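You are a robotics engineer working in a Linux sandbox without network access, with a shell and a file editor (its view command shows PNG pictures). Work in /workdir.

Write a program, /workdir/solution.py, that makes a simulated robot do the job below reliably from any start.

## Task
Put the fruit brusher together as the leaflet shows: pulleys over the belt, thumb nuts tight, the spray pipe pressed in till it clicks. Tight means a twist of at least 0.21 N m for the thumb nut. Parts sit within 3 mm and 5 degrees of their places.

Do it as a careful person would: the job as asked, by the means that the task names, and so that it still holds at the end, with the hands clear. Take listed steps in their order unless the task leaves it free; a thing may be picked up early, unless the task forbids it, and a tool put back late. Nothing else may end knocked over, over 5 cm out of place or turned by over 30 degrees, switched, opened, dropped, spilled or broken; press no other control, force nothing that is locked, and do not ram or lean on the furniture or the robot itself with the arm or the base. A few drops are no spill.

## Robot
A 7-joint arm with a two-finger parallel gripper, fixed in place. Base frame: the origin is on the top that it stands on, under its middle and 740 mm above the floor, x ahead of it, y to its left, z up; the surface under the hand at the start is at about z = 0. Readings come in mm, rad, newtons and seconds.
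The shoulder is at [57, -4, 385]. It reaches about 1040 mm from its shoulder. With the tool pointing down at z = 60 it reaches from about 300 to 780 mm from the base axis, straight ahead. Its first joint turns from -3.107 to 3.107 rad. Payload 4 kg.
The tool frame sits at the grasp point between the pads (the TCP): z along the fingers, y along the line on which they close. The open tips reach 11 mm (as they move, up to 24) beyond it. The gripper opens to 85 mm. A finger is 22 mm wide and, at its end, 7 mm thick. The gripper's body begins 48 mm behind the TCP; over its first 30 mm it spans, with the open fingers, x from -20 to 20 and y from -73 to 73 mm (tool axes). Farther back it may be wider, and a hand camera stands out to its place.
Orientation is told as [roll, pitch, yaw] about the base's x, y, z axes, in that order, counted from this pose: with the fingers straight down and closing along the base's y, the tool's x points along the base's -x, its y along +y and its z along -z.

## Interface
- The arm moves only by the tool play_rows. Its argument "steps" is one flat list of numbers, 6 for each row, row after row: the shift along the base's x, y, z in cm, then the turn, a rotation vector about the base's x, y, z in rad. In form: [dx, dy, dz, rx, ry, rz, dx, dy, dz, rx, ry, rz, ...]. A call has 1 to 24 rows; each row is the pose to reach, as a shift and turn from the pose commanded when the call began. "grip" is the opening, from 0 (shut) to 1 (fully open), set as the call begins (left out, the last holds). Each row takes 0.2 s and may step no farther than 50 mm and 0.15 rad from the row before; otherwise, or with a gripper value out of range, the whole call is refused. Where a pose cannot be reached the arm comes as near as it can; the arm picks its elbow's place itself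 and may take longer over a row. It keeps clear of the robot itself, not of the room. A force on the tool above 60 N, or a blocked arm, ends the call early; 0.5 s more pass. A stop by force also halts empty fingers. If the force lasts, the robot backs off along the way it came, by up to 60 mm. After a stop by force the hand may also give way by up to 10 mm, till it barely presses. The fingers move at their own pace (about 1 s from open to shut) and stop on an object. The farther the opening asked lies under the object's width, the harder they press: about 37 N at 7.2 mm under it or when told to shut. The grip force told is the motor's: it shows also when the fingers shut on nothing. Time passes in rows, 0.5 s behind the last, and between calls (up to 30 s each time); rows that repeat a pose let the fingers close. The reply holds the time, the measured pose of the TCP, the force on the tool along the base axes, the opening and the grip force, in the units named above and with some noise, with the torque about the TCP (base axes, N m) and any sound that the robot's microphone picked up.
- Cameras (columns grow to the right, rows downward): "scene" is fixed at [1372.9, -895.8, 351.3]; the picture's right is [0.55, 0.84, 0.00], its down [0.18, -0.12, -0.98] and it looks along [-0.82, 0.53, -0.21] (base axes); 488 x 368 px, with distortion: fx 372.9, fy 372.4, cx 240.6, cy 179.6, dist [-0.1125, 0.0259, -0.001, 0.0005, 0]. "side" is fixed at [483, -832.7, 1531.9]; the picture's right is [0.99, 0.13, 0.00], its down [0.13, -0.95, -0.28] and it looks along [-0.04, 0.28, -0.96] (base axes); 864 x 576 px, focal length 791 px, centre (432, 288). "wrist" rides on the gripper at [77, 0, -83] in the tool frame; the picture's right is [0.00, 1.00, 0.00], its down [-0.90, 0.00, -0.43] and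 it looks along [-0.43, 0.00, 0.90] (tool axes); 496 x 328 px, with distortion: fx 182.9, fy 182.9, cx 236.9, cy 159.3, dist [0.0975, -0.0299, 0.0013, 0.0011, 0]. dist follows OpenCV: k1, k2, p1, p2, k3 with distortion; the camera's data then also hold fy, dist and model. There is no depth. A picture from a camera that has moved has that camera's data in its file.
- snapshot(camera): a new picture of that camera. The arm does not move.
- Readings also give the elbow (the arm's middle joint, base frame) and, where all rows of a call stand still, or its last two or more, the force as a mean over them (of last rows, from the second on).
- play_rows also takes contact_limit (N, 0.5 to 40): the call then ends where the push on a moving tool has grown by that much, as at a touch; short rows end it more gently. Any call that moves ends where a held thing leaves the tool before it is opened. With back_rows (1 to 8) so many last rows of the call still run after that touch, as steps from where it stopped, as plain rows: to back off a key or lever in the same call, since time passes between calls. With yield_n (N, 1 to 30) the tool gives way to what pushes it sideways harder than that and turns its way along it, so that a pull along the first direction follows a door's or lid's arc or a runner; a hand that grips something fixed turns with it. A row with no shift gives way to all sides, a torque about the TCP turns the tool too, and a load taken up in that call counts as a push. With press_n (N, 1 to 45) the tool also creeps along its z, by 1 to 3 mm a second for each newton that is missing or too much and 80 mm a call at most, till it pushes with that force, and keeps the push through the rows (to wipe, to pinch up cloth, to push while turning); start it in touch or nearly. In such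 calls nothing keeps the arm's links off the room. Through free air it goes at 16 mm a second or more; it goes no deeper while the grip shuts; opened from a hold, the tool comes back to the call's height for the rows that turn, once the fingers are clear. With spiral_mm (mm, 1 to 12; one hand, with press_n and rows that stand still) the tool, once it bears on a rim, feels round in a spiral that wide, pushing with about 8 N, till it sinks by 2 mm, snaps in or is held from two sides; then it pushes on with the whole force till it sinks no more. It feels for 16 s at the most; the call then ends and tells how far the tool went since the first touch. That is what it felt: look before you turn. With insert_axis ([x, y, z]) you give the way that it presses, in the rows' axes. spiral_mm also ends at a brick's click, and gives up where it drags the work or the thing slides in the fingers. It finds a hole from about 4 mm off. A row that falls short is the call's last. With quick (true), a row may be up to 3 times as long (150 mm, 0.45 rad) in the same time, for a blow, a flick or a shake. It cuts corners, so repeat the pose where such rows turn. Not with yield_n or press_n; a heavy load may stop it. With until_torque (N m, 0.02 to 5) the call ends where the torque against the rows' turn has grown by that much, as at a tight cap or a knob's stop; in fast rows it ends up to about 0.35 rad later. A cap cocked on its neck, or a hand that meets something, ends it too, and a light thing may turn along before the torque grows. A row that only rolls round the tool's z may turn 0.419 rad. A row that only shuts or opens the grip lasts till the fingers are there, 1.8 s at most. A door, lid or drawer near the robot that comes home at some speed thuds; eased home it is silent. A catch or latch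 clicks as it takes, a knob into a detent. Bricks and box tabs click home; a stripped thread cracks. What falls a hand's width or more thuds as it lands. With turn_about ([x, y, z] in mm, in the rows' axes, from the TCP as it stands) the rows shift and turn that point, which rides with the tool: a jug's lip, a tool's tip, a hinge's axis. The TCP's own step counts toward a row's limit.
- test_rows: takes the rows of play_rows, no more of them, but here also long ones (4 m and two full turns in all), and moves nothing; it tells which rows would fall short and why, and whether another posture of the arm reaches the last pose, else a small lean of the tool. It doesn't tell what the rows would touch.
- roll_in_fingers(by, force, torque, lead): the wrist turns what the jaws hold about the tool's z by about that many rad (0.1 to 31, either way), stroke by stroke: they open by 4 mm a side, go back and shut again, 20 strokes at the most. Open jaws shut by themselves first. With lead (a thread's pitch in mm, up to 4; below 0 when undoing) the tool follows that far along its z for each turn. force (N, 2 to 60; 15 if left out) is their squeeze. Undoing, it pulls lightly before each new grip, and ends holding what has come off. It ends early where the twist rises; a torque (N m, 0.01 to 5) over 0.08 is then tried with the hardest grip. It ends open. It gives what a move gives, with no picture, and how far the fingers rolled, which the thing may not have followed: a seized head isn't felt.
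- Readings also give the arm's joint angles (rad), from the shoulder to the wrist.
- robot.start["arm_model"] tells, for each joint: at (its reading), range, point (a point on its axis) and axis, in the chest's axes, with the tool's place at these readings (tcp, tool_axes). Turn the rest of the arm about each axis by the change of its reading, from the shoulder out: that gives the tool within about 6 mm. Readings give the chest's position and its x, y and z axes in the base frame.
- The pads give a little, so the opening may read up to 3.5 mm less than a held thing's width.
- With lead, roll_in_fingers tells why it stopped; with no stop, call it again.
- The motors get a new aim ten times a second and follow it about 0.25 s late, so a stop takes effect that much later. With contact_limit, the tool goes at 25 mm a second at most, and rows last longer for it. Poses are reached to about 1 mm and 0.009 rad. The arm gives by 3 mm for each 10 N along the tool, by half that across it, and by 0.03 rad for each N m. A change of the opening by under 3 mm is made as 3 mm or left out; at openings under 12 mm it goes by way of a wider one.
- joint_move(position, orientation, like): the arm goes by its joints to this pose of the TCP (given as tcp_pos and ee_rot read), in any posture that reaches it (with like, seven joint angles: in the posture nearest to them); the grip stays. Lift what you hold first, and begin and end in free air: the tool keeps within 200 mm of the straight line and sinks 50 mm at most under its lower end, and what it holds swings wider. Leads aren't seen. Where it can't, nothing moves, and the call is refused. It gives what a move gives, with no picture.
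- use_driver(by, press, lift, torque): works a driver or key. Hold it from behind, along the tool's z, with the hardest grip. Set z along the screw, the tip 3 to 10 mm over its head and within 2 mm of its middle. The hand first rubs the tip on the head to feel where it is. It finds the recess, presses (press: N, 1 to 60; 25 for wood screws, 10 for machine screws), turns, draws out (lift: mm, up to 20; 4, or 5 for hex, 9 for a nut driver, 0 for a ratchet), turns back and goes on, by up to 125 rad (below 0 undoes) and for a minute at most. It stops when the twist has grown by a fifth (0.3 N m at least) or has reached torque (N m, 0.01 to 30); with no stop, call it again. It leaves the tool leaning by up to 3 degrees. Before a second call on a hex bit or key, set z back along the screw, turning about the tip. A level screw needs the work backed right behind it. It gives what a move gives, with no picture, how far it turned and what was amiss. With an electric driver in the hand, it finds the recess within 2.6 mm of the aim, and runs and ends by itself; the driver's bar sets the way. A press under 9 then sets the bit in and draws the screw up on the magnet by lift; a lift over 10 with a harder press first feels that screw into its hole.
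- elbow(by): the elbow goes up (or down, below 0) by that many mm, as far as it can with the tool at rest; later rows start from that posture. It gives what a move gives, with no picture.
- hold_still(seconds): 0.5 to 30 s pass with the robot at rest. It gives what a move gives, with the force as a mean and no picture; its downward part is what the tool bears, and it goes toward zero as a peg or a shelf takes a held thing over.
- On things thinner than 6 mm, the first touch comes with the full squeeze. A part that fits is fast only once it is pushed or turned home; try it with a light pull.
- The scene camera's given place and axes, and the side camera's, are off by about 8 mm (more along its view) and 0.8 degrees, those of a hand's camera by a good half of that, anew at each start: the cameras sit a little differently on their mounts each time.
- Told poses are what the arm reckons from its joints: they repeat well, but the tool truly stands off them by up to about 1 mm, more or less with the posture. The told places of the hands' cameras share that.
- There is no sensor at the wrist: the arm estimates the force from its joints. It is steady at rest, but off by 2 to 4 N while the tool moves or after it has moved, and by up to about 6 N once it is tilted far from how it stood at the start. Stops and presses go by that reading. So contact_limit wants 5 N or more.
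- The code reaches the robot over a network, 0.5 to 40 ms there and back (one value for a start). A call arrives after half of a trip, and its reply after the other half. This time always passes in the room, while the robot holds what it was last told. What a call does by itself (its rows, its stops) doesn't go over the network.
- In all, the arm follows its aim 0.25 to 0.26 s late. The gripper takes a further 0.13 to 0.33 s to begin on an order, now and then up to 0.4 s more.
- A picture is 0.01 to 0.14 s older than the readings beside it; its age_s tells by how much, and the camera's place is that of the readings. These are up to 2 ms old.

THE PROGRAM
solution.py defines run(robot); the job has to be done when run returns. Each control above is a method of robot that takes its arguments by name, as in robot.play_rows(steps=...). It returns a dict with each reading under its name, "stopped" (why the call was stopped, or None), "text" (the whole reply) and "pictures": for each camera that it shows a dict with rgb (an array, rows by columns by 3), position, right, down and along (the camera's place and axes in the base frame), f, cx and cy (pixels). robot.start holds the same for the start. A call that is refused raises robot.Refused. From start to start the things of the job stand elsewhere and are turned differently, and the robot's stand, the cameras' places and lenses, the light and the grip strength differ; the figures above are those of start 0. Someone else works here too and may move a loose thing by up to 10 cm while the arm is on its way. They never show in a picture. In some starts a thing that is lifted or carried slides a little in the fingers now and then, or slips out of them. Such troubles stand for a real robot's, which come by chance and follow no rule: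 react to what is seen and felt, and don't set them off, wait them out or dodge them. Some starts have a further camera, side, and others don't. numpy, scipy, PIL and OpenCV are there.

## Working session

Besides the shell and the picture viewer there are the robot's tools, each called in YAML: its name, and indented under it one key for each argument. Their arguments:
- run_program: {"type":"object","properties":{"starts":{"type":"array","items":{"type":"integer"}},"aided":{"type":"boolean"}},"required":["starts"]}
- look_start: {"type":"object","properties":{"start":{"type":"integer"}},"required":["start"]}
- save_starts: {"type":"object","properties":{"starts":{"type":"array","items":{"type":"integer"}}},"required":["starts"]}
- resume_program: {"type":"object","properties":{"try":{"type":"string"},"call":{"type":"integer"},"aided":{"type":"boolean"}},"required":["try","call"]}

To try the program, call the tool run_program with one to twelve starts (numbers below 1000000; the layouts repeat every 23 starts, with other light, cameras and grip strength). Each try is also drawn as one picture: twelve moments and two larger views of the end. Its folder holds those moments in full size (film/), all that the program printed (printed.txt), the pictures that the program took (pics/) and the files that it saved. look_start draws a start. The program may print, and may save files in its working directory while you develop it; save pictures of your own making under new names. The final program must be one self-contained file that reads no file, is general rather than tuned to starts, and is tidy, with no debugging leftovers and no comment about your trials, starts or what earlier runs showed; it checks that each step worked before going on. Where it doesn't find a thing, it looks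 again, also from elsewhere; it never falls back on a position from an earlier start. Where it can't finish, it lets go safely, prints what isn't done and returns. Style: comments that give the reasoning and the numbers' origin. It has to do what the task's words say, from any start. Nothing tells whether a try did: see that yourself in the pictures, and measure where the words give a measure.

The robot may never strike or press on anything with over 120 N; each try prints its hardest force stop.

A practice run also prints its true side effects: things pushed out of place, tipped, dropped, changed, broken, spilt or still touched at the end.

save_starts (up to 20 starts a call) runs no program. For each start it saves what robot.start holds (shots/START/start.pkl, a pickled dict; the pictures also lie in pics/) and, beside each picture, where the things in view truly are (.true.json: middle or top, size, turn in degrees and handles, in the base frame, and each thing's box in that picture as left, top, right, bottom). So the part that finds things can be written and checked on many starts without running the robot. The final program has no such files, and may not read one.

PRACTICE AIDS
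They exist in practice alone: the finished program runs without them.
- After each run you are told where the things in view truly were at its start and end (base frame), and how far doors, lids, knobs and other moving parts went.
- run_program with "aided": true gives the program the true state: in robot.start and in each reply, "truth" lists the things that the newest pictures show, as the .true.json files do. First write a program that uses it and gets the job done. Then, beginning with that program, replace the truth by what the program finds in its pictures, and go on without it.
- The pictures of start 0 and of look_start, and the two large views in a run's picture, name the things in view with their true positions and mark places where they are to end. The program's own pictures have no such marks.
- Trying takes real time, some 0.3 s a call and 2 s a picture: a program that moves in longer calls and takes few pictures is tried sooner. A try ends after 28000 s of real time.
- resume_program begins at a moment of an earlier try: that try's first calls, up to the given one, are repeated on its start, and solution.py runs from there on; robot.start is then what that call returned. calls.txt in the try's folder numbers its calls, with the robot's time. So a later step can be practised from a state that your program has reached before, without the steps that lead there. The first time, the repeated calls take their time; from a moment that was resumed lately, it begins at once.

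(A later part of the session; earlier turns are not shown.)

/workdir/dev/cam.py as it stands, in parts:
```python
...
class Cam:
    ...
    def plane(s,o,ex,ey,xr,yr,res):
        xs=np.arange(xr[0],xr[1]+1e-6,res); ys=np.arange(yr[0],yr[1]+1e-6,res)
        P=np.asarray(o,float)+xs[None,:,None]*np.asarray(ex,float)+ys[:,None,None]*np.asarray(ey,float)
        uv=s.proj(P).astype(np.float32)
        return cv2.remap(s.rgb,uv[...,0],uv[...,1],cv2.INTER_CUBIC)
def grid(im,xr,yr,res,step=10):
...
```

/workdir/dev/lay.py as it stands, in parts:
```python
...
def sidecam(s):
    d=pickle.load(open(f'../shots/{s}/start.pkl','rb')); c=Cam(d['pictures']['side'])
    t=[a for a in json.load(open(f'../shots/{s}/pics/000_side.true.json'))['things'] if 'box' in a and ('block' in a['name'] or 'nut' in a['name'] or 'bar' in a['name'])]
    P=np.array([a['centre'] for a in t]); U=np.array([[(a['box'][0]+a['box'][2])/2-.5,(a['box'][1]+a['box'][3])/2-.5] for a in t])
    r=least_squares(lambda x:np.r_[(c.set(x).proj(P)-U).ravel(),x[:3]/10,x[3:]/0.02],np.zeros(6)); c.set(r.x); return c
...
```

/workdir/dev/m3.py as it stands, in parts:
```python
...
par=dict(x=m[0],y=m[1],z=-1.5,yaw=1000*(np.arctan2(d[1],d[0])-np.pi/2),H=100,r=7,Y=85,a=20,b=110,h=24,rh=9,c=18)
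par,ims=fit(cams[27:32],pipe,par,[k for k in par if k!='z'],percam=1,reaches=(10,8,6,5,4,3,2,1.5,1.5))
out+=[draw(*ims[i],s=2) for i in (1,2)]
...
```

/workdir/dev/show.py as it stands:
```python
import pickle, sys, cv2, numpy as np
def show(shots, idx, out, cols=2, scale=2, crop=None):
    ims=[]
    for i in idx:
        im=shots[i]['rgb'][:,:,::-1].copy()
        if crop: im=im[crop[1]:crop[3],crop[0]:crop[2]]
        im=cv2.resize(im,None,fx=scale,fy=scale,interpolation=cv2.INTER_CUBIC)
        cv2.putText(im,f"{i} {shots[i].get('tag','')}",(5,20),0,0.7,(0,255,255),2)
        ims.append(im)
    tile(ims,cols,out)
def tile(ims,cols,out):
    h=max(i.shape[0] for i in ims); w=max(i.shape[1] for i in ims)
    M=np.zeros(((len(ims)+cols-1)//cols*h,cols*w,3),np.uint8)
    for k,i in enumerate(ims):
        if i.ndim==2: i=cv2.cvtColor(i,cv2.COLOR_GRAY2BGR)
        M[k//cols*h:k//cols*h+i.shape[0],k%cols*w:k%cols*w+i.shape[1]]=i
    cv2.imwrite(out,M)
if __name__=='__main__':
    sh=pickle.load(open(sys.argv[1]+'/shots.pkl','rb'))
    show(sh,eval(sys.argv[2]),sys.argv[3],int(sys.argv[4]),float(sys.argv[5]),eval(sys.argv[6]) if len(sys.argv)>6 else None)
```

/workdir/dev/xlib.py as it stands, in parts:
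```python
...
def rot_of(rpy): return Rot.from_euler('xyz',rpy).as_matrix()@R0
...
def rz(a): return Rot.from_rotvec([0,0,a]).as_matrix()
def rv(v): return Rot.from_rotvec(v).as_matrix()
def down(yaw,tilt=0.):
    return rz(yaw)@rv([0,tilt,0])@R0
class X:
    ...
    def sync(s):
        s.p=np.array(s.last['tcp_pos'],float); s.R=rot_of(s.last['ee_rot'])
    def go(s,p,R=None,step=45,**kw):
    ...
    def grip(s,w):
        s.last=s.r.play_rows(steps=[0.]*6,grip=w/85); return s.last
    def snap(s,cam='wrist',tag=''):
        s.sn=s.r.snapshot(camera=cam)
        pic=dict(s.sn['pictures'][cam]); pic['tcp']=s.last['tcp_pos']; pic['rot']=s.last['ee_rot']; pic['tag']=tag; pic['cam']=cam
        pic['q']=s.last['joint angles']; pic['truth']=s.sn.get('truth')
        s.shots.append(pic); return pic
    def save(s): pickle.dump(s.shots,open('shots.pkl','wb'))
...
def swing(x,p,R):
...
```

```bash
cd /workdir; grep -v -e '^chest' -e '^joints allow' -e '^elbow' runs/011_start0/printed.txt | head -130 | cut -c1-330; cd dev; python show.py ../runs/011_start0 "[0,1,8,9,10,11,12,13,14,15,16,17,18,19,20,22]" ../v/a.png 4 1
```

```text
grip 16.5 [646.8, -196.4, 35.2] F [-1.7, -1.4, -1.3] T [0.34, -0.17, -0.01] w 19.1 36.8 None | 
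up 18.2 [646.9, -196.1, 220.0] F [-1.2, -0.8, -0.1] T [0.25, -0.05, -0.12] w 19.1 36.7 None | 
over 20.9 [546.9, -250.0, 115.8] F [-1.2, -2.1, -0.6] T [0.36, 0.02, -0.12] w 19.1 36.3 None | 
in [ 547.  -250.    80.5] 23.0 [547.1, -250.4, 80.2] F [-1.4, -1.3, 1.8] T [0.37, 0.15, 0.0] w 19.1 36.9 None | 
grip 34.6 [663.0, -289.9, 35.6] F [-1.2, 0.5, -1.5] T [0.16, 0.0, -0.17] w 19.1 36.9 None | 
up 36.3 [662.8, -290.2, 220.1] F [0.9, -0.6, -0.2] T [0.2, 0.19, 0.01] w 19.1 37.1 None | 
over 40.5 [547.2, -420.0, 116.3] F [-0.2, -2.2, -0.5] T [0.37, -0.1, -0.11] w 19.1 37.2 None | 
STOP stopped in row 4: the force on the tool changed by as much as was asked; the commanded pose now lies on the row's line, as far along as the tool got
in [ 547.  -420.    80.5] 41.8 [547.3, -420.5, 108.9] F [-1.5, -3.2, 0.8] T [0.66, 0.09, -0.02] w 19.1 37.5 stopped in row 4: the force on the tool changed by as much as was asked; the commanded pose now lies on the row's line, as far along as the tool got | 
grip 52.9 [616.9, -148.8, 34.4] F [-2.2, 0.5, -0.5] T [0.04, -0.13, -0.05] w 19.1 36.4 None | 
up 54.5 [616.7, -148.7, 220.0] F [-1.6, -0.8, -0.5] T [0.34, -0.05, -0.04] w 19.1 36.9 None | 
over 57.4 [489.6, -250.1, 116.0] F [-1.6, -0.4, -0.8] T [0.39, -0.05, -0.13] w 19.1 36.8 None | 
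in [ 489.  -250.    80.5] 59.5 [488.8, -250.4, 81.0] F [-3.9, -0.7, 4.7] T [0.32, -0.18, -0.02] w 19.1 37.0 None | 
grip 71.0 [621.9, -443.3, 35.4] F [-0.6, -2.0, -0.9] T [0.36, 0.12, -0.07] w 19.1 37.0 None | 
up 72.7 [622.2, -442.7, 220.3] F [-1.5, -1.1, 0.0] T [0.38, -0.21, 0.05] w 19.1 37.0 None | 
over 75.7 [488.9, -420.8, 116.0] F [-1.8, 1.1, 0.9] T [-0.02, -0.19, 0.02] w 19.1 37.0 None | 
STOP stopped in row 4: the force on the tool changed by as much as was asked; the commanded pose now lies on the row's line, as far along as the tool got
in [ 489.  -420.    80.5] 77.0 [489.1, -420.7, 109.4] F [-1.5, -3.3, -0.8] T [0.71, -0.1, -0.03] w 19.1 36.4 stopped in row 4: the force on the tool changed by as much as was asked; the commanded pose now lies on the row's line, as far along as the tool got | 
grip 89.8 [237.5, -340.1, 45.0] F [-0.6, -1.2, -0.2] T [0.23, 0.07, -0.04] w 51.3 36.1 None | 
STOP stopped in row 5: the held thing left the tool; the commanded pose is now the measured one
up 91.1 [238.0, -339.1, 219.8] F [-2.0, -0.9, -0.1] T [0.29, -0.17, -0.22] w 37.2 1.1 stopped in row 5: the held thing left the tool; the commanded pose is now the measured one | 
over 94.7 [539.6, -335.3, 105.1] F [-2.2, -0.8, -0.6] T [0.31, -0.19, -0.13] w 0.0 20.6 None | 
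in [ 539.54350633 -335.           74.64897658] 96.6 [539.7, -335.2, 73.0] F [-0.1, -0.6, -1.1] T [0.24, -0.02, 0.06] w 0.0 20.2 None | 
grip 109.2 [161.3, -323.7, 44.4] F [-2.5, -1.6, 0.9] T [0.23, -0.09, -0.13] w 51.3 37.1 None | 
up 110.7 [161.1, -324.1, 219.2] F [-1.9, -1.0, -3.5] T [0.28, -0.12, -0.17] w 51.3 37.4 None | 
over 114.4 [481.4, -335.1, 104.6] F [-0.9, -2.3, -3.7] T [0.51, -0.31, 0.09] w 51.3 36.3 None | 
in [ 481.54350633 -335.           74.64897658] 116.3 [482.0, -334.5, 74.4] F [-1.4, -0.6, 0.1] T [0.5, -0.38, 0.05] w 51.3 36.2 None | 
grip 129.1 [459.8, -524.1, 29.3] F [-2.2, -1.5, -1.8] T [0.34, -0.14, -0.23] w 0.0 25.5 None | 
up 130.8 [459.6, -524.5, 221.0] F [0.4, -1.0, -1.2] T [0.29, 0.17, -0.04] w 0.0 25.4 None | 
over 133.2 [459.6, -419.7, 143.1] F [-0.5, -1.0, -1.4] T [0.37, 0.11, -0.03] w 0.0 25.0 None | 
STOP stopped in row 5: the force on the tool changed by as much as was asked; the commanded pose now lies on the row's line, as far along as the tool got
in [ 460.  -420.   104.4] 134.8 [460.1, -419.9, 128.9] F [-0.8, -1.2, 0.6] T [0.36, 0.03, -0.08] w 0.0 25.5 stopped in row 5: the force on the tool changed by as much as was asked; the commanded pose now lies on the row's line, as far along as the tool got | 
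grip 146.7 [250.9, -564.0, 32.6] F [0.5, -0.8, -0.6] T [0.39, 0.14, -0.03] w 29.7 36.4 None | 
up 148.3 [250.6, -564.2, 219.9] F [-2.2, -1.4, -0.6] T [0.36, -0.11, -0.15] w 29.7 36.8 None | 
nut on 153.7 [459.7, -419.9, 130.9] F [-3.4, -1.2, 1.1] T [0.25, 0.04, 0.05] w 29.7 36.9 None | 
time_s: 203.6
tcp_pos: [459.9, -420.1, 129.1]
ee_rot: [-0.002, 0.002, -0.042]
wrist_force: [-0.7, -1.4, -1.3]
mean force: [-0.81, -1.4, -1.24]
ft_torque: [0.38, -0.02, 0.05]
grip_width: 44.9
grasp_force: 0.1
joint angles: [-0.459, 1.012, 0.698, 1.347, -0.686, 1.028, -1.904]
fingers rolled: 12.601
strokes: 5
time_s: 264.0
tcp_pos: [459.8, -420.1, 127.1]
ee_rot: [0.007, 0.012, -0.076]
wrist_force: [-1.7, -0.5, -1.3]
mean force: [-1.6, -0.55, -1.31]
ft_torque: [0.33, -0.11, -0.1]
grip_width: 44.9
grasp_force: 0.1
joint angles: [-0.468, 1.021, 0.689, 1.33, -0.674, 1.042, -1.955]
fingers rolled: 12.601
strokes: 5
time_s: 333.4
tcp_pos: [459.8, -420.5, 125.8]
ee_rot: [0.018, -0.01, 0.805]
wrist_force: [-0.8, -2.2, -1.8]
mean force: [-0.85, -1.7, -1.39]
ft_torque: [0.39, 0.03, -0.15]
grip_width: 44.9
grasp_force: 0.0
joint angles: [-0.574, 0.977, 0.476, 1.318, -0.487, 0.981, -1.189]
fingers rolled: 12.2
strokes: 6
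stopped: the twist at the wrist rose to the torque asked for
SHORT [ 490. -740.  880.] time_s: 343.1
tcp_pos: [403.3, -591.7, 591.7]
ee_rot: [-0.04, 0.443, 2.058]
wrist_force: [-0.9, -1.2, -1.1]
ft_torque: [0.47, -0.17, -0.04]
grip_width: 49.5
grasp_force: 0.2
joint angles: [-1.051, 0.827, 0.412, 0.035, -0.436, 1.838, -0.023]
out of reach, approached as far as the arm can: row 5 (row 5: joint 4 at its end (1 is at the shoulder); short by 44.0 mm and 0.105 rad)
SHORT [ 490. -740.  880.] time_s: 346.4
tcp_pos: [407.7, -600.0, 607.9]
ee_rot: [-0.044, 0.503, 2.056]
wrist_force: [0.4, -0.3, -0.7]
ft_torque: [0.21, 0.11, -0.09]
grip_width: 85.1
grasp_force: 0.1
joint angles: [-1.054, 0.817, 0.408, 0.024, -0.436, 1.799, -0.024]
out of reach, approached as far as the arm can: row 1 (row 1: joint 4 at its end (1 is at the shoulder); short by 23.0 mm and 0.052 rad)
SHORT [ 490. -740.  880.] time_s: 349.4
tcp_pos: [409.2, -603.3, 615.0]
ee_rot: [-0.014, 0.527, 2.094]
wrist_force: [0.1, -1.6, 0.1]
ft_torque: [0.59, 0.07, -0.15]
grip_width: 29.9
grasp_force: 0.1
joint angles: [-1.049, 0.81, 0.414, 0.026, -0.426, 1.78, 0.009]
out of reach, approached as far as the arm can: row 1 (row 1: joint 4 at its end (1 is at the shoulder); short by 19.0 mm and 0.087 rad)
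SHORT [ 490. -740.  880.] time_s: 353.1
tcp_pos: [413.9, -612.0, 632.5]
ee_rot: [-0.016, 0.592, 2.091]
wrist_force: [-0.4, 0.2, -0.5]
ft_torque: [0.36, 0.05, -0.15]
grip_width: 84.7
grasp_force: 0.0
joint angles: [-1.044, 0.792, 0.464, 0.038, -0.475, 1.724, 0.01]
out of reach, approached as far as the arm can: row 1 (row 1: joint 4 at its end (1 is at the shoulder); short by 24.0 mm and 0.052 rad)
SHORT [ 490. -740.  880.] time_s: 354.3
tcp_pos: [417.0, -615.3, 640.5]
ee_rot: [-0.082, 0.616, 2.016]
wrist_force: [0.1, -3.1, -1.1]
ft_torque: [0.44, -0.04, 0.04]
grip_width: 84.7
grasp_force: 0.0
joint angles: [-1.056, 0.787, 0.489, 0.037, -0.527, 1.703, -0.045]
out of reach, approached as far as the arm can: row 1 (row 1: joint 4 at its end (1 is at the shoulder); short by 13.0 mm and 0.07 rad)
```

View /workdir/v/a.png

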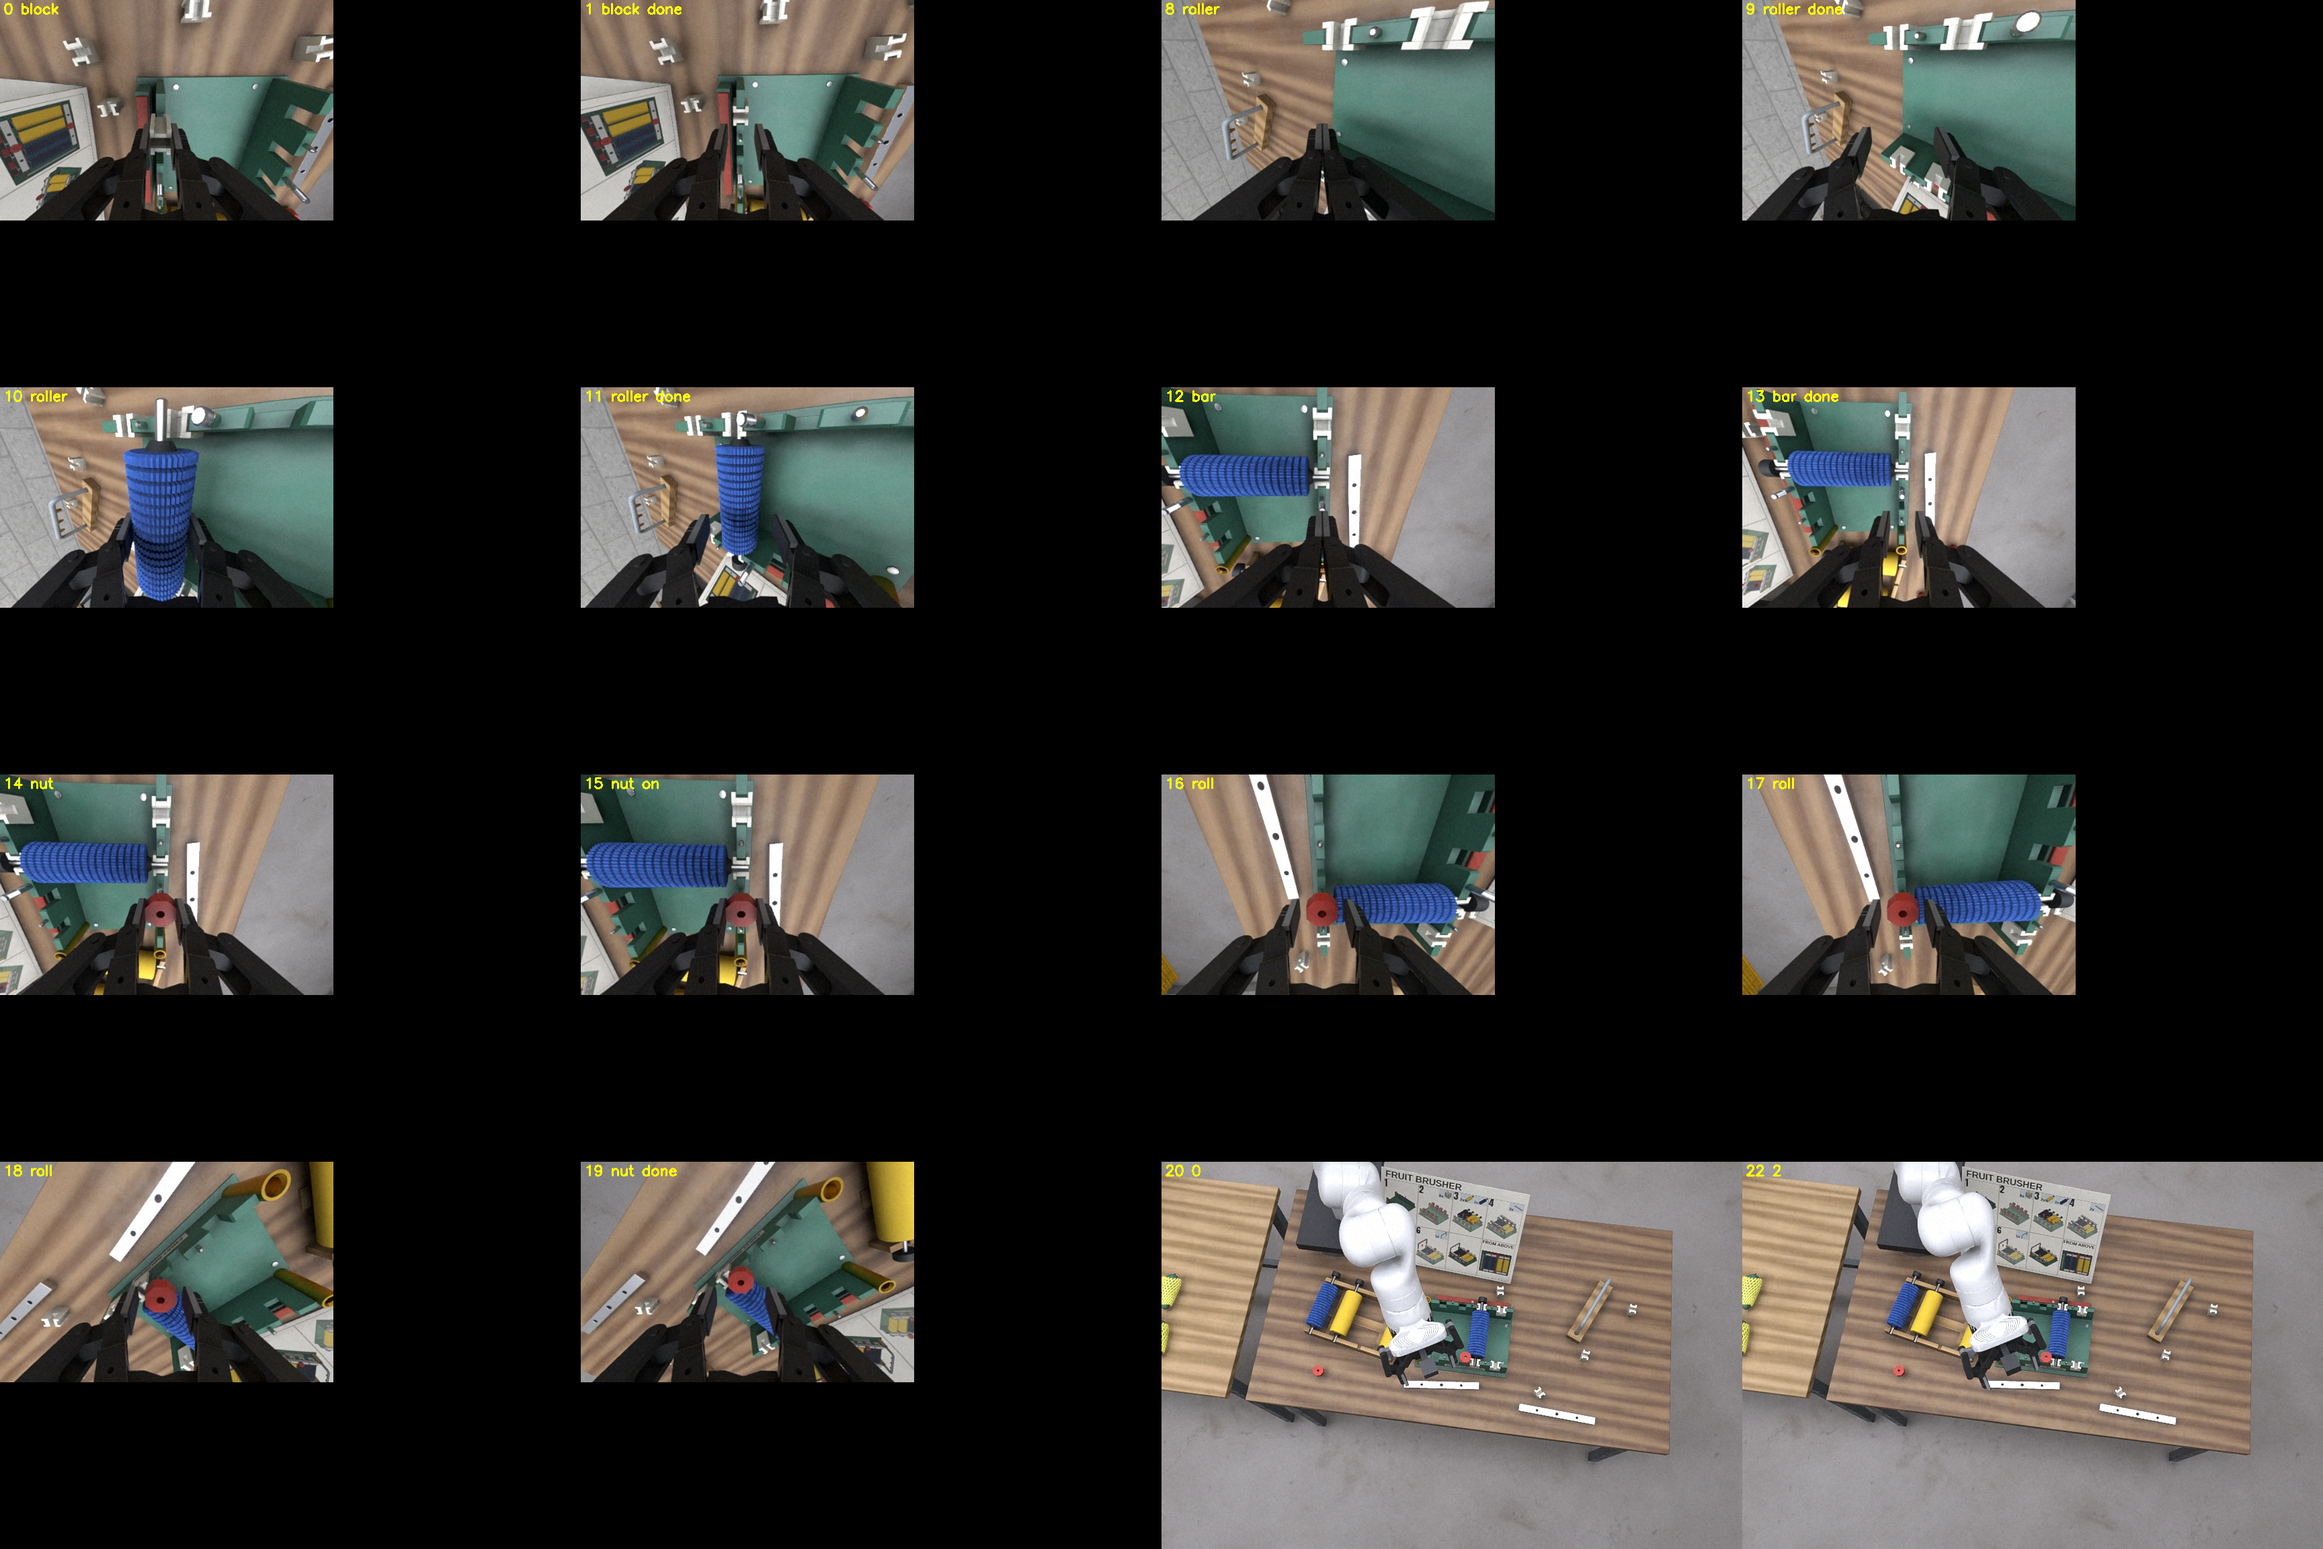

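```bash
cd /workdir; sed -n 50,75p runs/011_start0/calls.txt | cut -c1-260; ls -la --time-style=full-iso runs/011_start0 runs/010_start0/printed.txt
```

```text
50 72.7 s play_rows
51 74.4 s play_rows
52 75.7 s play_rows
53 75.7 s snapshot
54 77.0 s play_rows
55 78.2 s play_rows
56 79.3 s play_rows
57 79.3 s snapshot
58 80.4 s play_rows
59 83.7 s play_rows
60 85.2 s play_rows
61 86.7 s play_rows
62 88.0 s play_rows
63 89.8 s play_rows
64 91.1 s play_rows
65 93.4 s play_rows
66 94.7 s play_rows
67 94.7 s snapshot
68 96.6 s play_rows
69 98.3 s play_rows
70 99.4 s play_rows
71 99.4 s snapshot
72 100.7 s play_rows
73 103.2 s play_rows
74 104.4 s play_rows
75 105.9 s play_rows
-rw-r--r-- 1 agent agent  205 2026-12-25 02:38:26.521995230 +0000 runs/010_start0/printed.txt

runs/011_start0:
total 16740
drwxr-xr-x  4 agent agent     4096 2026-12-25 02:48:25.547919441 +0000 .
drwxr-xr-x 15 agent agent     4096 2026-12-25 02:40:15.667898778 +0000 ..
-rw-r--r--  1 agent agent     2784 1970-01-01 00:00:00.000000000 +0000 calls.txt
drwxr-xr-x  2 agent agent     4096 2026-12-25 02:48:25.535919440 +0000 film
-rw-r--r--  1 agent agent  1348649 1970-01-01 00:00:00.000000000 +0000 film.png
drwxr-xr-x  2 agent agent     4096 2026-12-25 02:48:02.475795124 +0000 pics
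-rw-r--r--  1 agent agent     8520 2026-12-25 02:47:59.859570273 +0000 printed.txt
-rw-r--r--  1 agent agent 15747896 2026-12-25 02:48:02.495918468 +0000 shots.pkl
-rw-r--r--  1 agent agent     6110 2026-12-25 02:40:15.677755194 +0000 solution.py
```

```bash
cd /workdir/dev; python - <<'E'
from cam import *
from show import tile
sh=pickle.load(open('../runs/007_start0/shots.pkl','rb')); fp=pickle.load(open('fp.pkl','rb'))
he=np.array([fp[f'h{i}'] for i in range(6)])*[1,1,1,.001,.001,.001]
ims=[]
a=-0.4466; ey=[-np.sin(a),np.cos(a),0]
for i in range(27,32):
    c=Cam(sh[i],he); print(c.p)
    ims.append(grid(c.plane([819.8,-202,-1.5],ey,[0,0,-1],(-115,115),(-120,0),0.35),(-115,115),(-120,0),0.35,20))
ims.append(cv2.resize(sh[28]['rgb'][:,:,::-1],None,fx=1.2,fy=1.05))
tile(ims,2,'../v/a.png')
E
```

```text
[ 672.73596089 -129.02182172  185.14169811]
[ 650.51966763 -119.5804998   115.52411516]
[ 645.27053902 -220.9654693   153.46700602]
[704.39472513 -52.98866366 153.06433749]
[ 708.71390182 -143.42806307  196.36641272]
```

View /workdir/v/a.png

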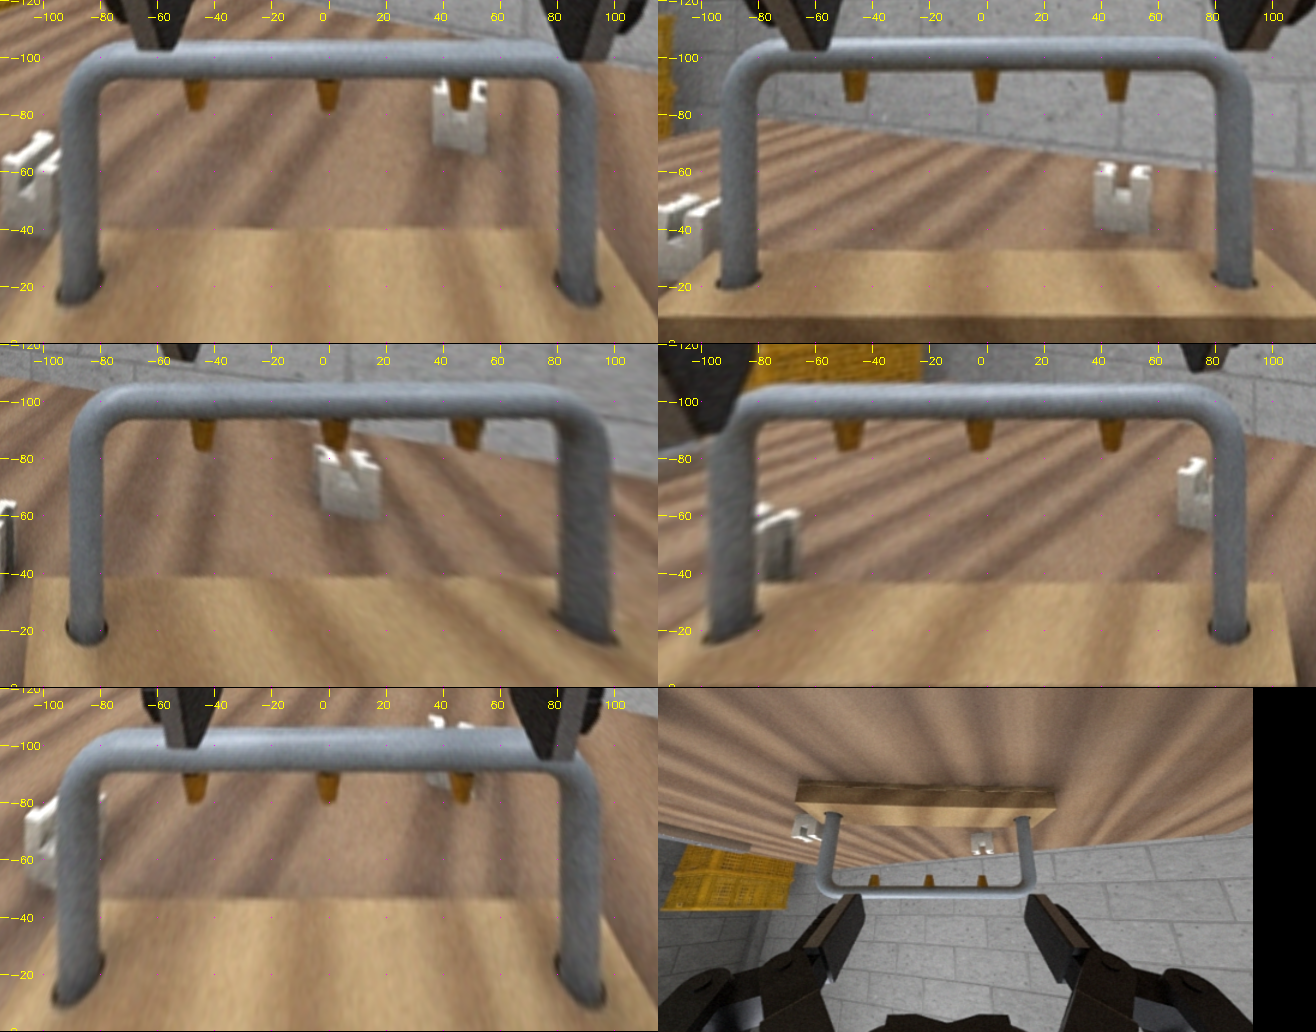

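```bash
cd /workdir/dev; sed -e "s/par,\[k for k in par if k!='z'\],percam=1,reaches=(10/par,[k for k in par if k not in ('z','Y')],percam=3,reaches=(10/" m3.py > m3b.py; python m3b.py | grep '{' | tail -1; cd ..
cat > dev/e6.py <<'E'
D=np.radians
def pr(tag,r):
    ex=[l for l in r['text'].split('\n') if not l.startswith(('time_s','tcp_pos','ee_rot','wrist_force','ft_torque','grip_width','grasp_force','joint','elbow','chest'))]
    print(tag,r['time_s'],r['tcp_pos'],r['ee_rot'],'F',r['wrist_force'],'T',r['ft_torque'],'w',r['grip_width'],r['grasp_force'],ex)
def pick(x,p,R,w0,w1,up=220):
    p=np.array(p,float); swing(x,[p[0],p[1],230],R); x.grip(w0)
    x.go(p-R[:,2]*40,R); x.go(p,R,step=15); x.grip(w1); pr('grip',x.last); x.go([p[0],p[1],up],R); pr('up',x.last)
def run(robot):
    x=X(robot); F=np.array([460,-335,-1.])
    x.go([x.p[0],x.p[1],450])
    x.last=robot.joint_move(position=[450,-300,350],orientation=[0,0,2.5],like=[-0.6,0.5,0,1.4,0,1.2,0]); x.sync()
    R=down(D(78)); p=np.array([237.9,-339.8,45])
    for k in range(2):
        pick(x,p,R,66,0); x.snap(tag='sponge'); x.go(p,R); x.grip(66); x.go(p+[0,0,100])
    # pipe
    a=-0.4466; c=np.array([816.5,-200.5,96.]); ey=rz(a)[:,1]
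    G=rv([0,-D(20),0])@down(D(270))
    R=rz(a)@G; off=np.array([0,23,0])-G[:,2]*17
    swing(x,[700,-160,260],R); p=c+rz(a)@off; x.grip(40); x.go(p-R[:,2]*50,R); x.snap(tag='pipe'); x.go(p,R,step=15); x.grip(0); pr('pipe grip',x.last); x.snap(tag='pipe')
    x.go(p+[0,0,40],R,step=10); pr('pipe up',x.last); x.snap(tag='pipe up'); x.go(p+[-100,30,170],R)
    s=F+[-134,0,79.5]; swing(x,s+off+[0,0,150],G); x.go(s+off+[0,0,105],G); x.snap(tag='over')
    x.go(s+off+[0,0,40],G,step=5,contact_limit=8); pr('in',x.last); x.sync(); x.snap(tag='in')
    for f in (15,25,35):
        x.last=robot.play_rows(steps=[0.]*6*8,press_n=f,insert_axis=[0,0,-1]); pr('press',x.last); x.sync()
        if 'click' in x.last['text']: break
    x.snap(tag='pressed'); x.grip(40); x.go(x.p-G[:,2]*40); x.snap(tag='pipe done'); x.go([x.p[0],x.p[1],300])
    # nut
    pick(x,[251.2,-564,23.7+9],down(D(-53+22.5+135)),50,0,300)
    az=np.arctan2(-420,400); R=down(az+np.pi+2.6); p=F+[0,-85,105.3+33.7]; swing(x,[p[0],p[1],300],R); x.go(p+[0,0,6],R)
    x.go(p-[0,0,14],R,step=3,contact_limit=6); pr('nut on',x.last); x.sync(); x.snap(tag='nut on')
    print(x.last['joint angles'])
    for k in range(10):
        rows=[]
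        for i in range(1,15): rows+=[0,0,-.125*i*.3927/6.283,0,0,-i*.3927]
        x.last=robot.play_rows(steps=rows,until_torque=0.35); pr('turn',x.last); st=x.last['stopped']; x.sync(); print(x.last['joint angles'])
        x.grip(42)
        if st: break
        rows=[]
        for i in range(1,15): rows+=[0,0,0,0,0,i*.3927]
        x.last=robot.play_rows(steps=rows); x.sync(); x.grip(0); pr('regrip',x.last)
    x.snap(tag='nut'); x.go([x.p[0],x.p[1],350])
    c=robot.start['pictures']['side']; al=np.array(c['along'])
    ez=np.array([.5,-.866,0]); ez-=al*(ez@al); ez/=np.linalg.norm(ez); sd=np.cross(al,ez)
    P=np.array([470,-700,850.]); swing(x,[360,-520,350],down(D(120)))
    x.go([470,-700,450],np.c_[-al,np.cross(ez,-al),ez])
    for k,(ex,w) in enumerate(((-al,85),(-al,30),(-sd,85),(al,30))):
        R=np.c_[ex,np.cross(ez,ex),ez]; u,_,v=np.linalg.svd(R); R=u@v
        x.go(P,R); x.grip(w); x.snap('side',tag=str(k))
    x.save()
E
cat dev/xlib.py dev/e6.py > solution.py
```

```text
{'x': 816.54, 'y': -200.49, 'z': -1.5, 'yaw': -446.08, 'H': 101.33, 'r': 5.8, 'Y': 85.0, 'a': 22.01, 'b': 104.8, 'h': 23.87, 'rh': 7.22, 'c': 16.49}
```

```bash
cd /workdir; sed -i 's/-200.5,96\.\]/-200.5,99.5]/' dev/e6.py; cat dev/xlib.py dev/e6.py > solution.py
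```

```text
(no output)
```

run_program:
  starts: [0]

```text
start 0: the program ran to its end; ended at 194 s after 97 calls; force stops 0; side effects: none; picture: runs/012_start0/film.png
truly, at the start (base frame, mm): bearing block middle [647.0, -196.0, 15.0], turned 0.0 degrees; bearing block middle [663.0, -290.0, 15.0], turned 92.0 degrees; bearing block middle [943.0, -180.0, 15.0], turned 85.0 degrees; bearing block middle [539.0, -172.0, 15.0], turned 97.0 degrees; bearing block middle [685.0, -474.0, 15.0], turned -48.0 degrees; bearing block middle [810.0, -343.0, 15.0], turned 80.0 degrees; bearing block middle [617.0, -149.0, 15.0], turned -167.0 degrees; bearing block middle [622.0, -443.0, 15.0], turned -168.0 degrees; brush roller middle [163.0, -314.0, 33.0], turned -12.0 degrees; brush roller middle [11.0, -282.0, 33.0], turned -12.0 degrees; sponge roller middle [240.0, -330.0, 33.0], turned -12.0 degrees; sponge roller middle [87.0, -298.0, 33.0], turned -12.0 degrees; clamp bar middle [460.0, -524.0, 8.0], turned -175.0 degrees; clamp bar middle [741.0, -528.0, 8.0], turned 177.0 degrees; thumb nut middle [33.0, -490.0, 12.0], turned -55.0 degrees; thumb nut middle [251.0, -564.0, 12.0], turned -53.0 degrees
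truly, at the end (base frame, mm): bearing block middle [647.0, -196.0, 15.0], turned 0.0 degrees; bearing block middle [663.0, -290.0, 15.0], turned 92.0 degrees; bearing block middle [943.0, -180.0, 15.0], turned 85.0 degrees; bearing block middle [539.0, -172.0, 15.0], turned 97.0 degrees; bearing block middle [685.0, -474.0, 15.0], turned -48.0 degrees; bearing block middle [810.0, -343.0, 15.0], turned 80.0 degrees; bearing block middle [617.0, -149.0, 15.0], turned -167.0 degrees; bearing block middle [622.0, -443.0, 15.0], turned -168.0 degrees; brush roller middle [164.0, -314.0, 33.0], turned -12.0 degrees; brush roller middle [11.0, -282.0, 33.0], turned -12.0 degrees; sponge roller middle [240.0, -330.0, 33.0], turned -12.0 degrees; sponge roller middle [87.0, -298.0, 33.0], turned -12.0 degrees; clamp bar middle [460.0, -524.0, 8.0], turned -175.0 degrees; clamp bar middle [741.0, -528.0, 8.0], turned 177.0 degrees; thumb nut middle [33.0, -490.0, 12.0], turned -55.0 degrees; thumb nut middle [460.0, -420.0, 103.0], turned 125.0 degrees
ped in row 13: the torque grew by the amount asked; the commanded pose is now the measured one']
[-0.539, 0.984, 0.531, 1.342, -0.538, 0.962, -1.765]
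SHORT [ 470. -700.  850.] time_s: 180.8
tcp_pos: [469.5, -699.7, 832.9]
ee_rot: [-0.417, 1.286, 1.691]
wrist_force: [2.0, -3.8, -3.0]
ft_torque: [0.45, -0.34, -0.04]
grip_width: 41.6
grasp_force: 0.1
joint angles: [-1.047, 0.745, 0.326, 0.047, -0.368, 1.042, -0.075]
elbow: [198.0, -251.2, 692.9]
out of reach, approached as far as the arm can: row 9 (row 9: joint 4 at its end (1 is at the shoulder); short by 16.0 mm and 0.0 rad)
joints allow a turn about the tool's z of: [2.967, -3.142]
chest position: [0.0, 0.2, 384.9]
chest axes: [[1.0, 0.0, 0.0], [0.0, 1.0, 0.0], [0.0, 0.0, 1.0]]
SHORT [ 470. -700.  850.] time_s: 183.6
tcp_pos: [468.7, -698.5, 835.6]
ee_rot: [-0.422, 1.288, 1.688]
wrist_force: [2.8, -1.8, -1.7]
ft_torque: [0.41, -0.14, -0.51]
grip_width: 84.7
grasp_force: 0.0
joint angles: [-1.052, 0.754, 0.326, 0.019, -0.37, 1.056, -0.082]
elbow: [198.1, -254.0, 690.0]
out of reach, approached as far as the arm can: row 1 (row 1: joint 4 at its end (1 is at the shoulder); short by 15.0 mm and 0.0 rad)
joints allow a turn about the tool's z of: [2.967, -3.142]
chest position: [0.0, 0.2, 384.9]
chest axes: [[1.0, 0.0, 0.0], [0.0, 1.0, 0.0], [0.0, 0.0, 1.0]]
SHORT [ 470. -700.  850.] time_s: 187.8
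tcp_pos: [469.2, -697.7, 839.2]
ee_rot: [1.065, 1.04, -3.033]
wrist_force: [-0.6, -1.7, -3.2]
ft_torque: [0.28, -0.47, 0.0]
grip_width: 29.9
grasp_force: 0.2
joint angles: [-1.045, 0.747, 0.661, 0.019, -0.702, 1.056, 0.511]
elbow: [199.0, -253.0, 690.9]
out of reach, approached as far as the arm can: row 5 (row 5: joint 4 at its end (1 is at the shoulder); short by 3.0 mm and 0.07 rad)
joints allow a turn about the tool's z of: [3.491, -2.443]
chest position: [0.0, 0.2, 384.9]
chest axes: [[1.0, 0.0, 0.0], [0.0, 1.0, 0.0], [0.0, 0.0, 1.0]]
SHORT [ 470. -700.  850.] time_s: 192.2
tcp_pos: [468.6, -696.5, 841.6]
ee_rot: [1.323, 0.153, -2.623]
wrist_force: [2.3, -2.0, -1.8]
ft_torque: [0.49, -0.12, -0.29]
grip_width: 85.1
grasp_force: 0.0
joint angles: [-1.037, 0.742, 1.033, 0.019, -1.068, 1.065, 1.45]
elbow: [199.8, -252.8, 691.1]
out of reach, approached as far as the arm can: row 8 (row 8: joint 4 at its end (1 is at the shoulder); short by 3.0 mm and 0.14 rad)
joints allow a turn about the tool's z of: [4.538, -1.571]
chest position: [0.0, 0.2, 384.9]
chest axes: [[1.0, 0.0, 0.0], [0.0, 1.0, 0.0], [0.0, 0.0, 1.0]]
```

```bash
cd /workdir; cat runs/012_start0/printed.txt | cut -c1-400 | head -40
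```

```text
grip 16.9 [237.7, -339.6, 45.2] [-0.002, 0.002, 1.362] F [-3.0, -2.7, -1.9] T [0.41, -0.26, -0.1] w 51.7 36.2 ['mean force: [-1.42, -1.73, -0.37]']
up 18.4 [237.6, -338.9, 219.4] [-0.002, 0.002, 1.362] F [-2.8, -0.2, -1.9] T [0.05, -0.29, -0.06] w 51.7 35.8 []
grip 28.8 [238.0, -339.9, 44.5] [0.0, 0.005, 1.365] F [-1.1, 0.3, 1.7] T [0.22, 0.03, -0.11] w 51.3 36.6 ['mean force: [-1.24, -0.43, 0.92]']
up 30.2 [238.1, -339.9, 219.7] [0.002, 0.003, 1.365] F [-0.6, 0.6, -1.2] T [0.04, 0.15, -0.08] w 51.3 35.9 []
pipe grip 44.9 [820.7, -177.5, 114.7] [0.349, -0.002, -2.019] F [-0.6, 0.0, -0.6] T [0.25, 0.03, -0.12] w 12.1 36.8 ['mean force: [-0.69, 0.0, -0.61]']
pipe up 46.4 [820.9, -177.9, 154.5] [0.349, -0.002, -2.019] F [-1.1, 0.6, -3.0] T [0.19, -0.21, -0.14] w 12.1 36.7 []
STOP stopped in row 8: the force on the tool changed by as much as was asked; the commanded pose now lies on the row's line, as far along as the tool got
in 53.8 [320.7, -312.4, 169.0] [0.351, 0.0, -1.569] F [0.6, -3.4, -4.3] T [0.34, 0.04, 0.05] w 11.7 36.6 ['heard: snap', "stopped in row 8: the force on the tool changed by as much as was asked; the commanded pose now lies on the row's line, as far along as the tool got"]
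press 56.0 [320.6, -312.3, 169.0] [0.352, 0.0, -1.567] F [-0.4, -0.7, 12.8] T [0.51, 0.13, 0.08] w 11.7 36.9 ['mean force: [-0.66, -0.44, 13.67]']
press 58.0 [320.6, -312.3, 168.9] [0.356, -0.002, -1.568] F [-2.4, 1.4, 24.3] T [0.5, 0.08, 0.06] w 11.7 37.0 ['mean force: [-2.43, 1.38, 23.71]']
press 60.1 [323.0, -313.2, 162.2] [0.36, -0.009, -1.569] F [-2.2, 1.3, 31.7] T [0.44, -0.2, -0.04] w 11.7 36.6 ['mean force: [-3.75, 1.77, 29.98]']
SHORT [ 309.31919427 -313.2         199.78770483] time_s: 62.8
tcp_pos: [306.7, -312.1, 185.7]
ee_rot: [0.347, 0.002, -1.569]
wrist_force: [-2.0, -1.2, -1.0]
ft_torque: [0.36, -0.25, 0.01]
grip_width: 40.0
grasp_force: 0.1
joint angles: [-1.724, 0.654, -0.808, 2.152, 0.449, 0.358, 2.234]
elbow: [13.9, -249.0, 720.9]
joints allow a turn about the tool's z of: [6.283, -1.571]
chest position: [0.0, 0.2, 384.9]
chest axes: [[1.0, 0.0, 0.0], [0.0, 1.0, 0.0], [0.0, 0.0, 1.0]]
grip 74.2 [251.2, -564.0, 31.8] [0.0, -0.002, 1.824] F [-2.9, -0.4, 0.7] T [0.26, -0.3, 0.03] w 29.7 37.2 ['mean force: [-2.89, -0.28, 0.74]']
up 76.1 [251.1, -564.3, 300.2] [0.0, -0.002, 1.824] F [-1.4, 0.0, -1.3] T [0.11, 0.02, -0.02] w 29.7 36.4 []
STOP stopped in row 7: the force on the tool changed by as much as was asked; the commanded pose now lies on the row's line, as far along as the tool got
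nut on 84.9 [459.8, -420.2, 130.2] [0.003, 0.002, -1.351] F [-1.6, -0.8, -1.2] T [0.25, -0.02, -0.03] w 29.7 37.1 ["stopped in row 7: the force on the tool changed by as much as was asked; the commanded pose now lies on the row's line, as far along as the tool got"]
[-1.1, 1.012, -0.574, 1.312, 0.581, 0.984, 2.211]
turn 90.1 [460.0, -420.0, 129.2] [0.005, 0.0, -0.569] F [-1.8, -0.1, -2.0] T [0.07, 0.0, -0.05] w 29.7 37.1 []
[-0.344, 1.119, 0.995, 1.351, -0.96, 1.182, -2.276]
regrip 97.5 [459.8, -419.7, 129.0] [0.003, 0.003, -1.349] F [-4.0, 0.4, -0.4] T [0.04, -0.34, -0.12] w 29.7 37.0 ['mean force: [-3.54, 0.7, -0.43]']
turn 102.6 [459.6, -420.1, 128.3] [0.005, 0.002, -0.564] F [-1.8, 0.2, -2.8] T [0.08, -0.03, -0.12] w 29.7 36.6 []
[-0.337, 1.131, 1.018, 1.351, -0.979, 1.197, -2.26]
regrip 110.2 [460.1, -420.6, 127.9] [0.002, 0.002, -1.351] F [-1.4, -3.0, 0.4] T [0.2, -0.14, -0.03] w 29.7 36.3 ['mean force: [-1.46, -2.06, -0.04]']
turn 115.2 [460.5, -420.5, 127.0] [0.002, 0.0, -0.565] F [0.2, -1.4, -1.0] T [0.27, 0.39, -0.05] w 29.7 37.2 []
[-0.325, 1.147, 1.049, 1.353, -1.007, 1.21, -2.25]
regrip 123.3 [459.8, -419.8, 126.7] [0.002, 0.002, -1.355] F [1.4, -0.9, 1.2] T [0.29, 0.26, -0.05] w 29.7 36.5 ['mean force: [1.09, -0.83, 0.84]']
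turn 128.4 [459.8, -420.0, 126.0] [0.003, 0.002, -0.567] F [-1.7, -1.0, -3.3] T [0.4, 0.17, -0.03] w 29.7 37.1 []
[-0.316, 1.161, 1.077, 1.353, -1.033, 1.229, -2.241]
regrip 135.8 [459.9, -420.4, 126.1] [0.002, 0.0, -1.349] F [-2.8, -2.5, -2.2] T [0.51, 0.04, -0.17] w 29.7 36.9 ['mean force: [-2.13, -1.89, -1.85]']
```

```bash
cd /workdir; cat runs/012_start0/printed.txt | cut -c1-300 | sed -n 41,50p; cd dev; python show.py ../runs/012_start0 "[0,2,3,4,5,6,7,8,10]" ../v/a.png 3 1.3
python - <<'E'
from cam import *
from show import tile
from lay import sidecam
sh=pickle.load(open('../runs/012_start0/shots.pkl','rb'))
c=sidecam(0); ims=[]
for s in sh[-4:]:
    c.rgb=s['rgb']; R=rot_of(s['rot']); v=(c.p-s['tcp'])@R; print(v)
    if abs(v[0])>abs(v[1]): ims.append(grid(c.plane(s['tcp'],R[:,2],R[:,1],(-330,40),(-120,120),0.5),(-330,40),(-120,120),0.5,20))
    else: ims.append(grid(c.plane(s['tcp'],R[:,2],R[:,0],(-330,40),(-120,120),0.5),(-330,40),(-120,120),0.5,20))
tile(ims,2,'../v/b.png')
E
```

```text
turn 142.9 [460.3, -420.1, 125.0] [0.002, 0.0, -0.569] F [-3.0, 0.0, -1.5] T [0.08, -0.31, -0.11] w 29.7 37.0 []
[-0.344, 1.124, 0.991, 1.354, -0.963, 1.173, -2.276]
regrip 150.8 [460.1, -420.3, 124.9] [0.0, 0.002, -1.351] F [-2.8, -2.2, -0.7] T [0.42, 0.16, -0.02] w 29.7 37.0 ['mean force: [-1.5, -2.15, -0.07]']
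turn 156.0 [460.1, -420.3, 124.0] [0.004, -0.002, -0.566] F [-1.6, -1.5, -1.0] T [0.29, 0.03, -0.05] w 29.7 36.8 []
[-0.335, 1.136, 1.016, 1.356, -0.986, 1.185, -2.258]
regrip 163.5 [459.8, -420.0, 123.3] [0.002, 0.002, -1.353] F [-0.6, -0.4, -0.4] T [0.15, 0.07, -0.11] w 29.7 36.3 ['mean force: [-0.25, -0.22, -0.68]']
turn 168.3 [460.2, -420.2, 122.3] [0.002, 0.002, 0.194] F [-0.7, -1.4, -1.3] T [0.41, 0.03, 0.1] w 29.7 36.8 ['stopped in row 13: the torque grew by the amount asked; the commanded pose is now the measured one']
[-0.539, 0.984, 0.531, 1.342, -0.538, 0.962, -1.765]
SHORT [ 470. -700.  850.] time_s: 180.8
tcp_pos: [469.5, -699.7, 832.9]
[709.93441159 -22.15800517 -61.57116625]
[708.13836364 -22.39865981 -59.07466265]
[596.75331666 375.76420764 -51.55152743]
[ 49.26032343 702.42480395 -48.24269954]
```

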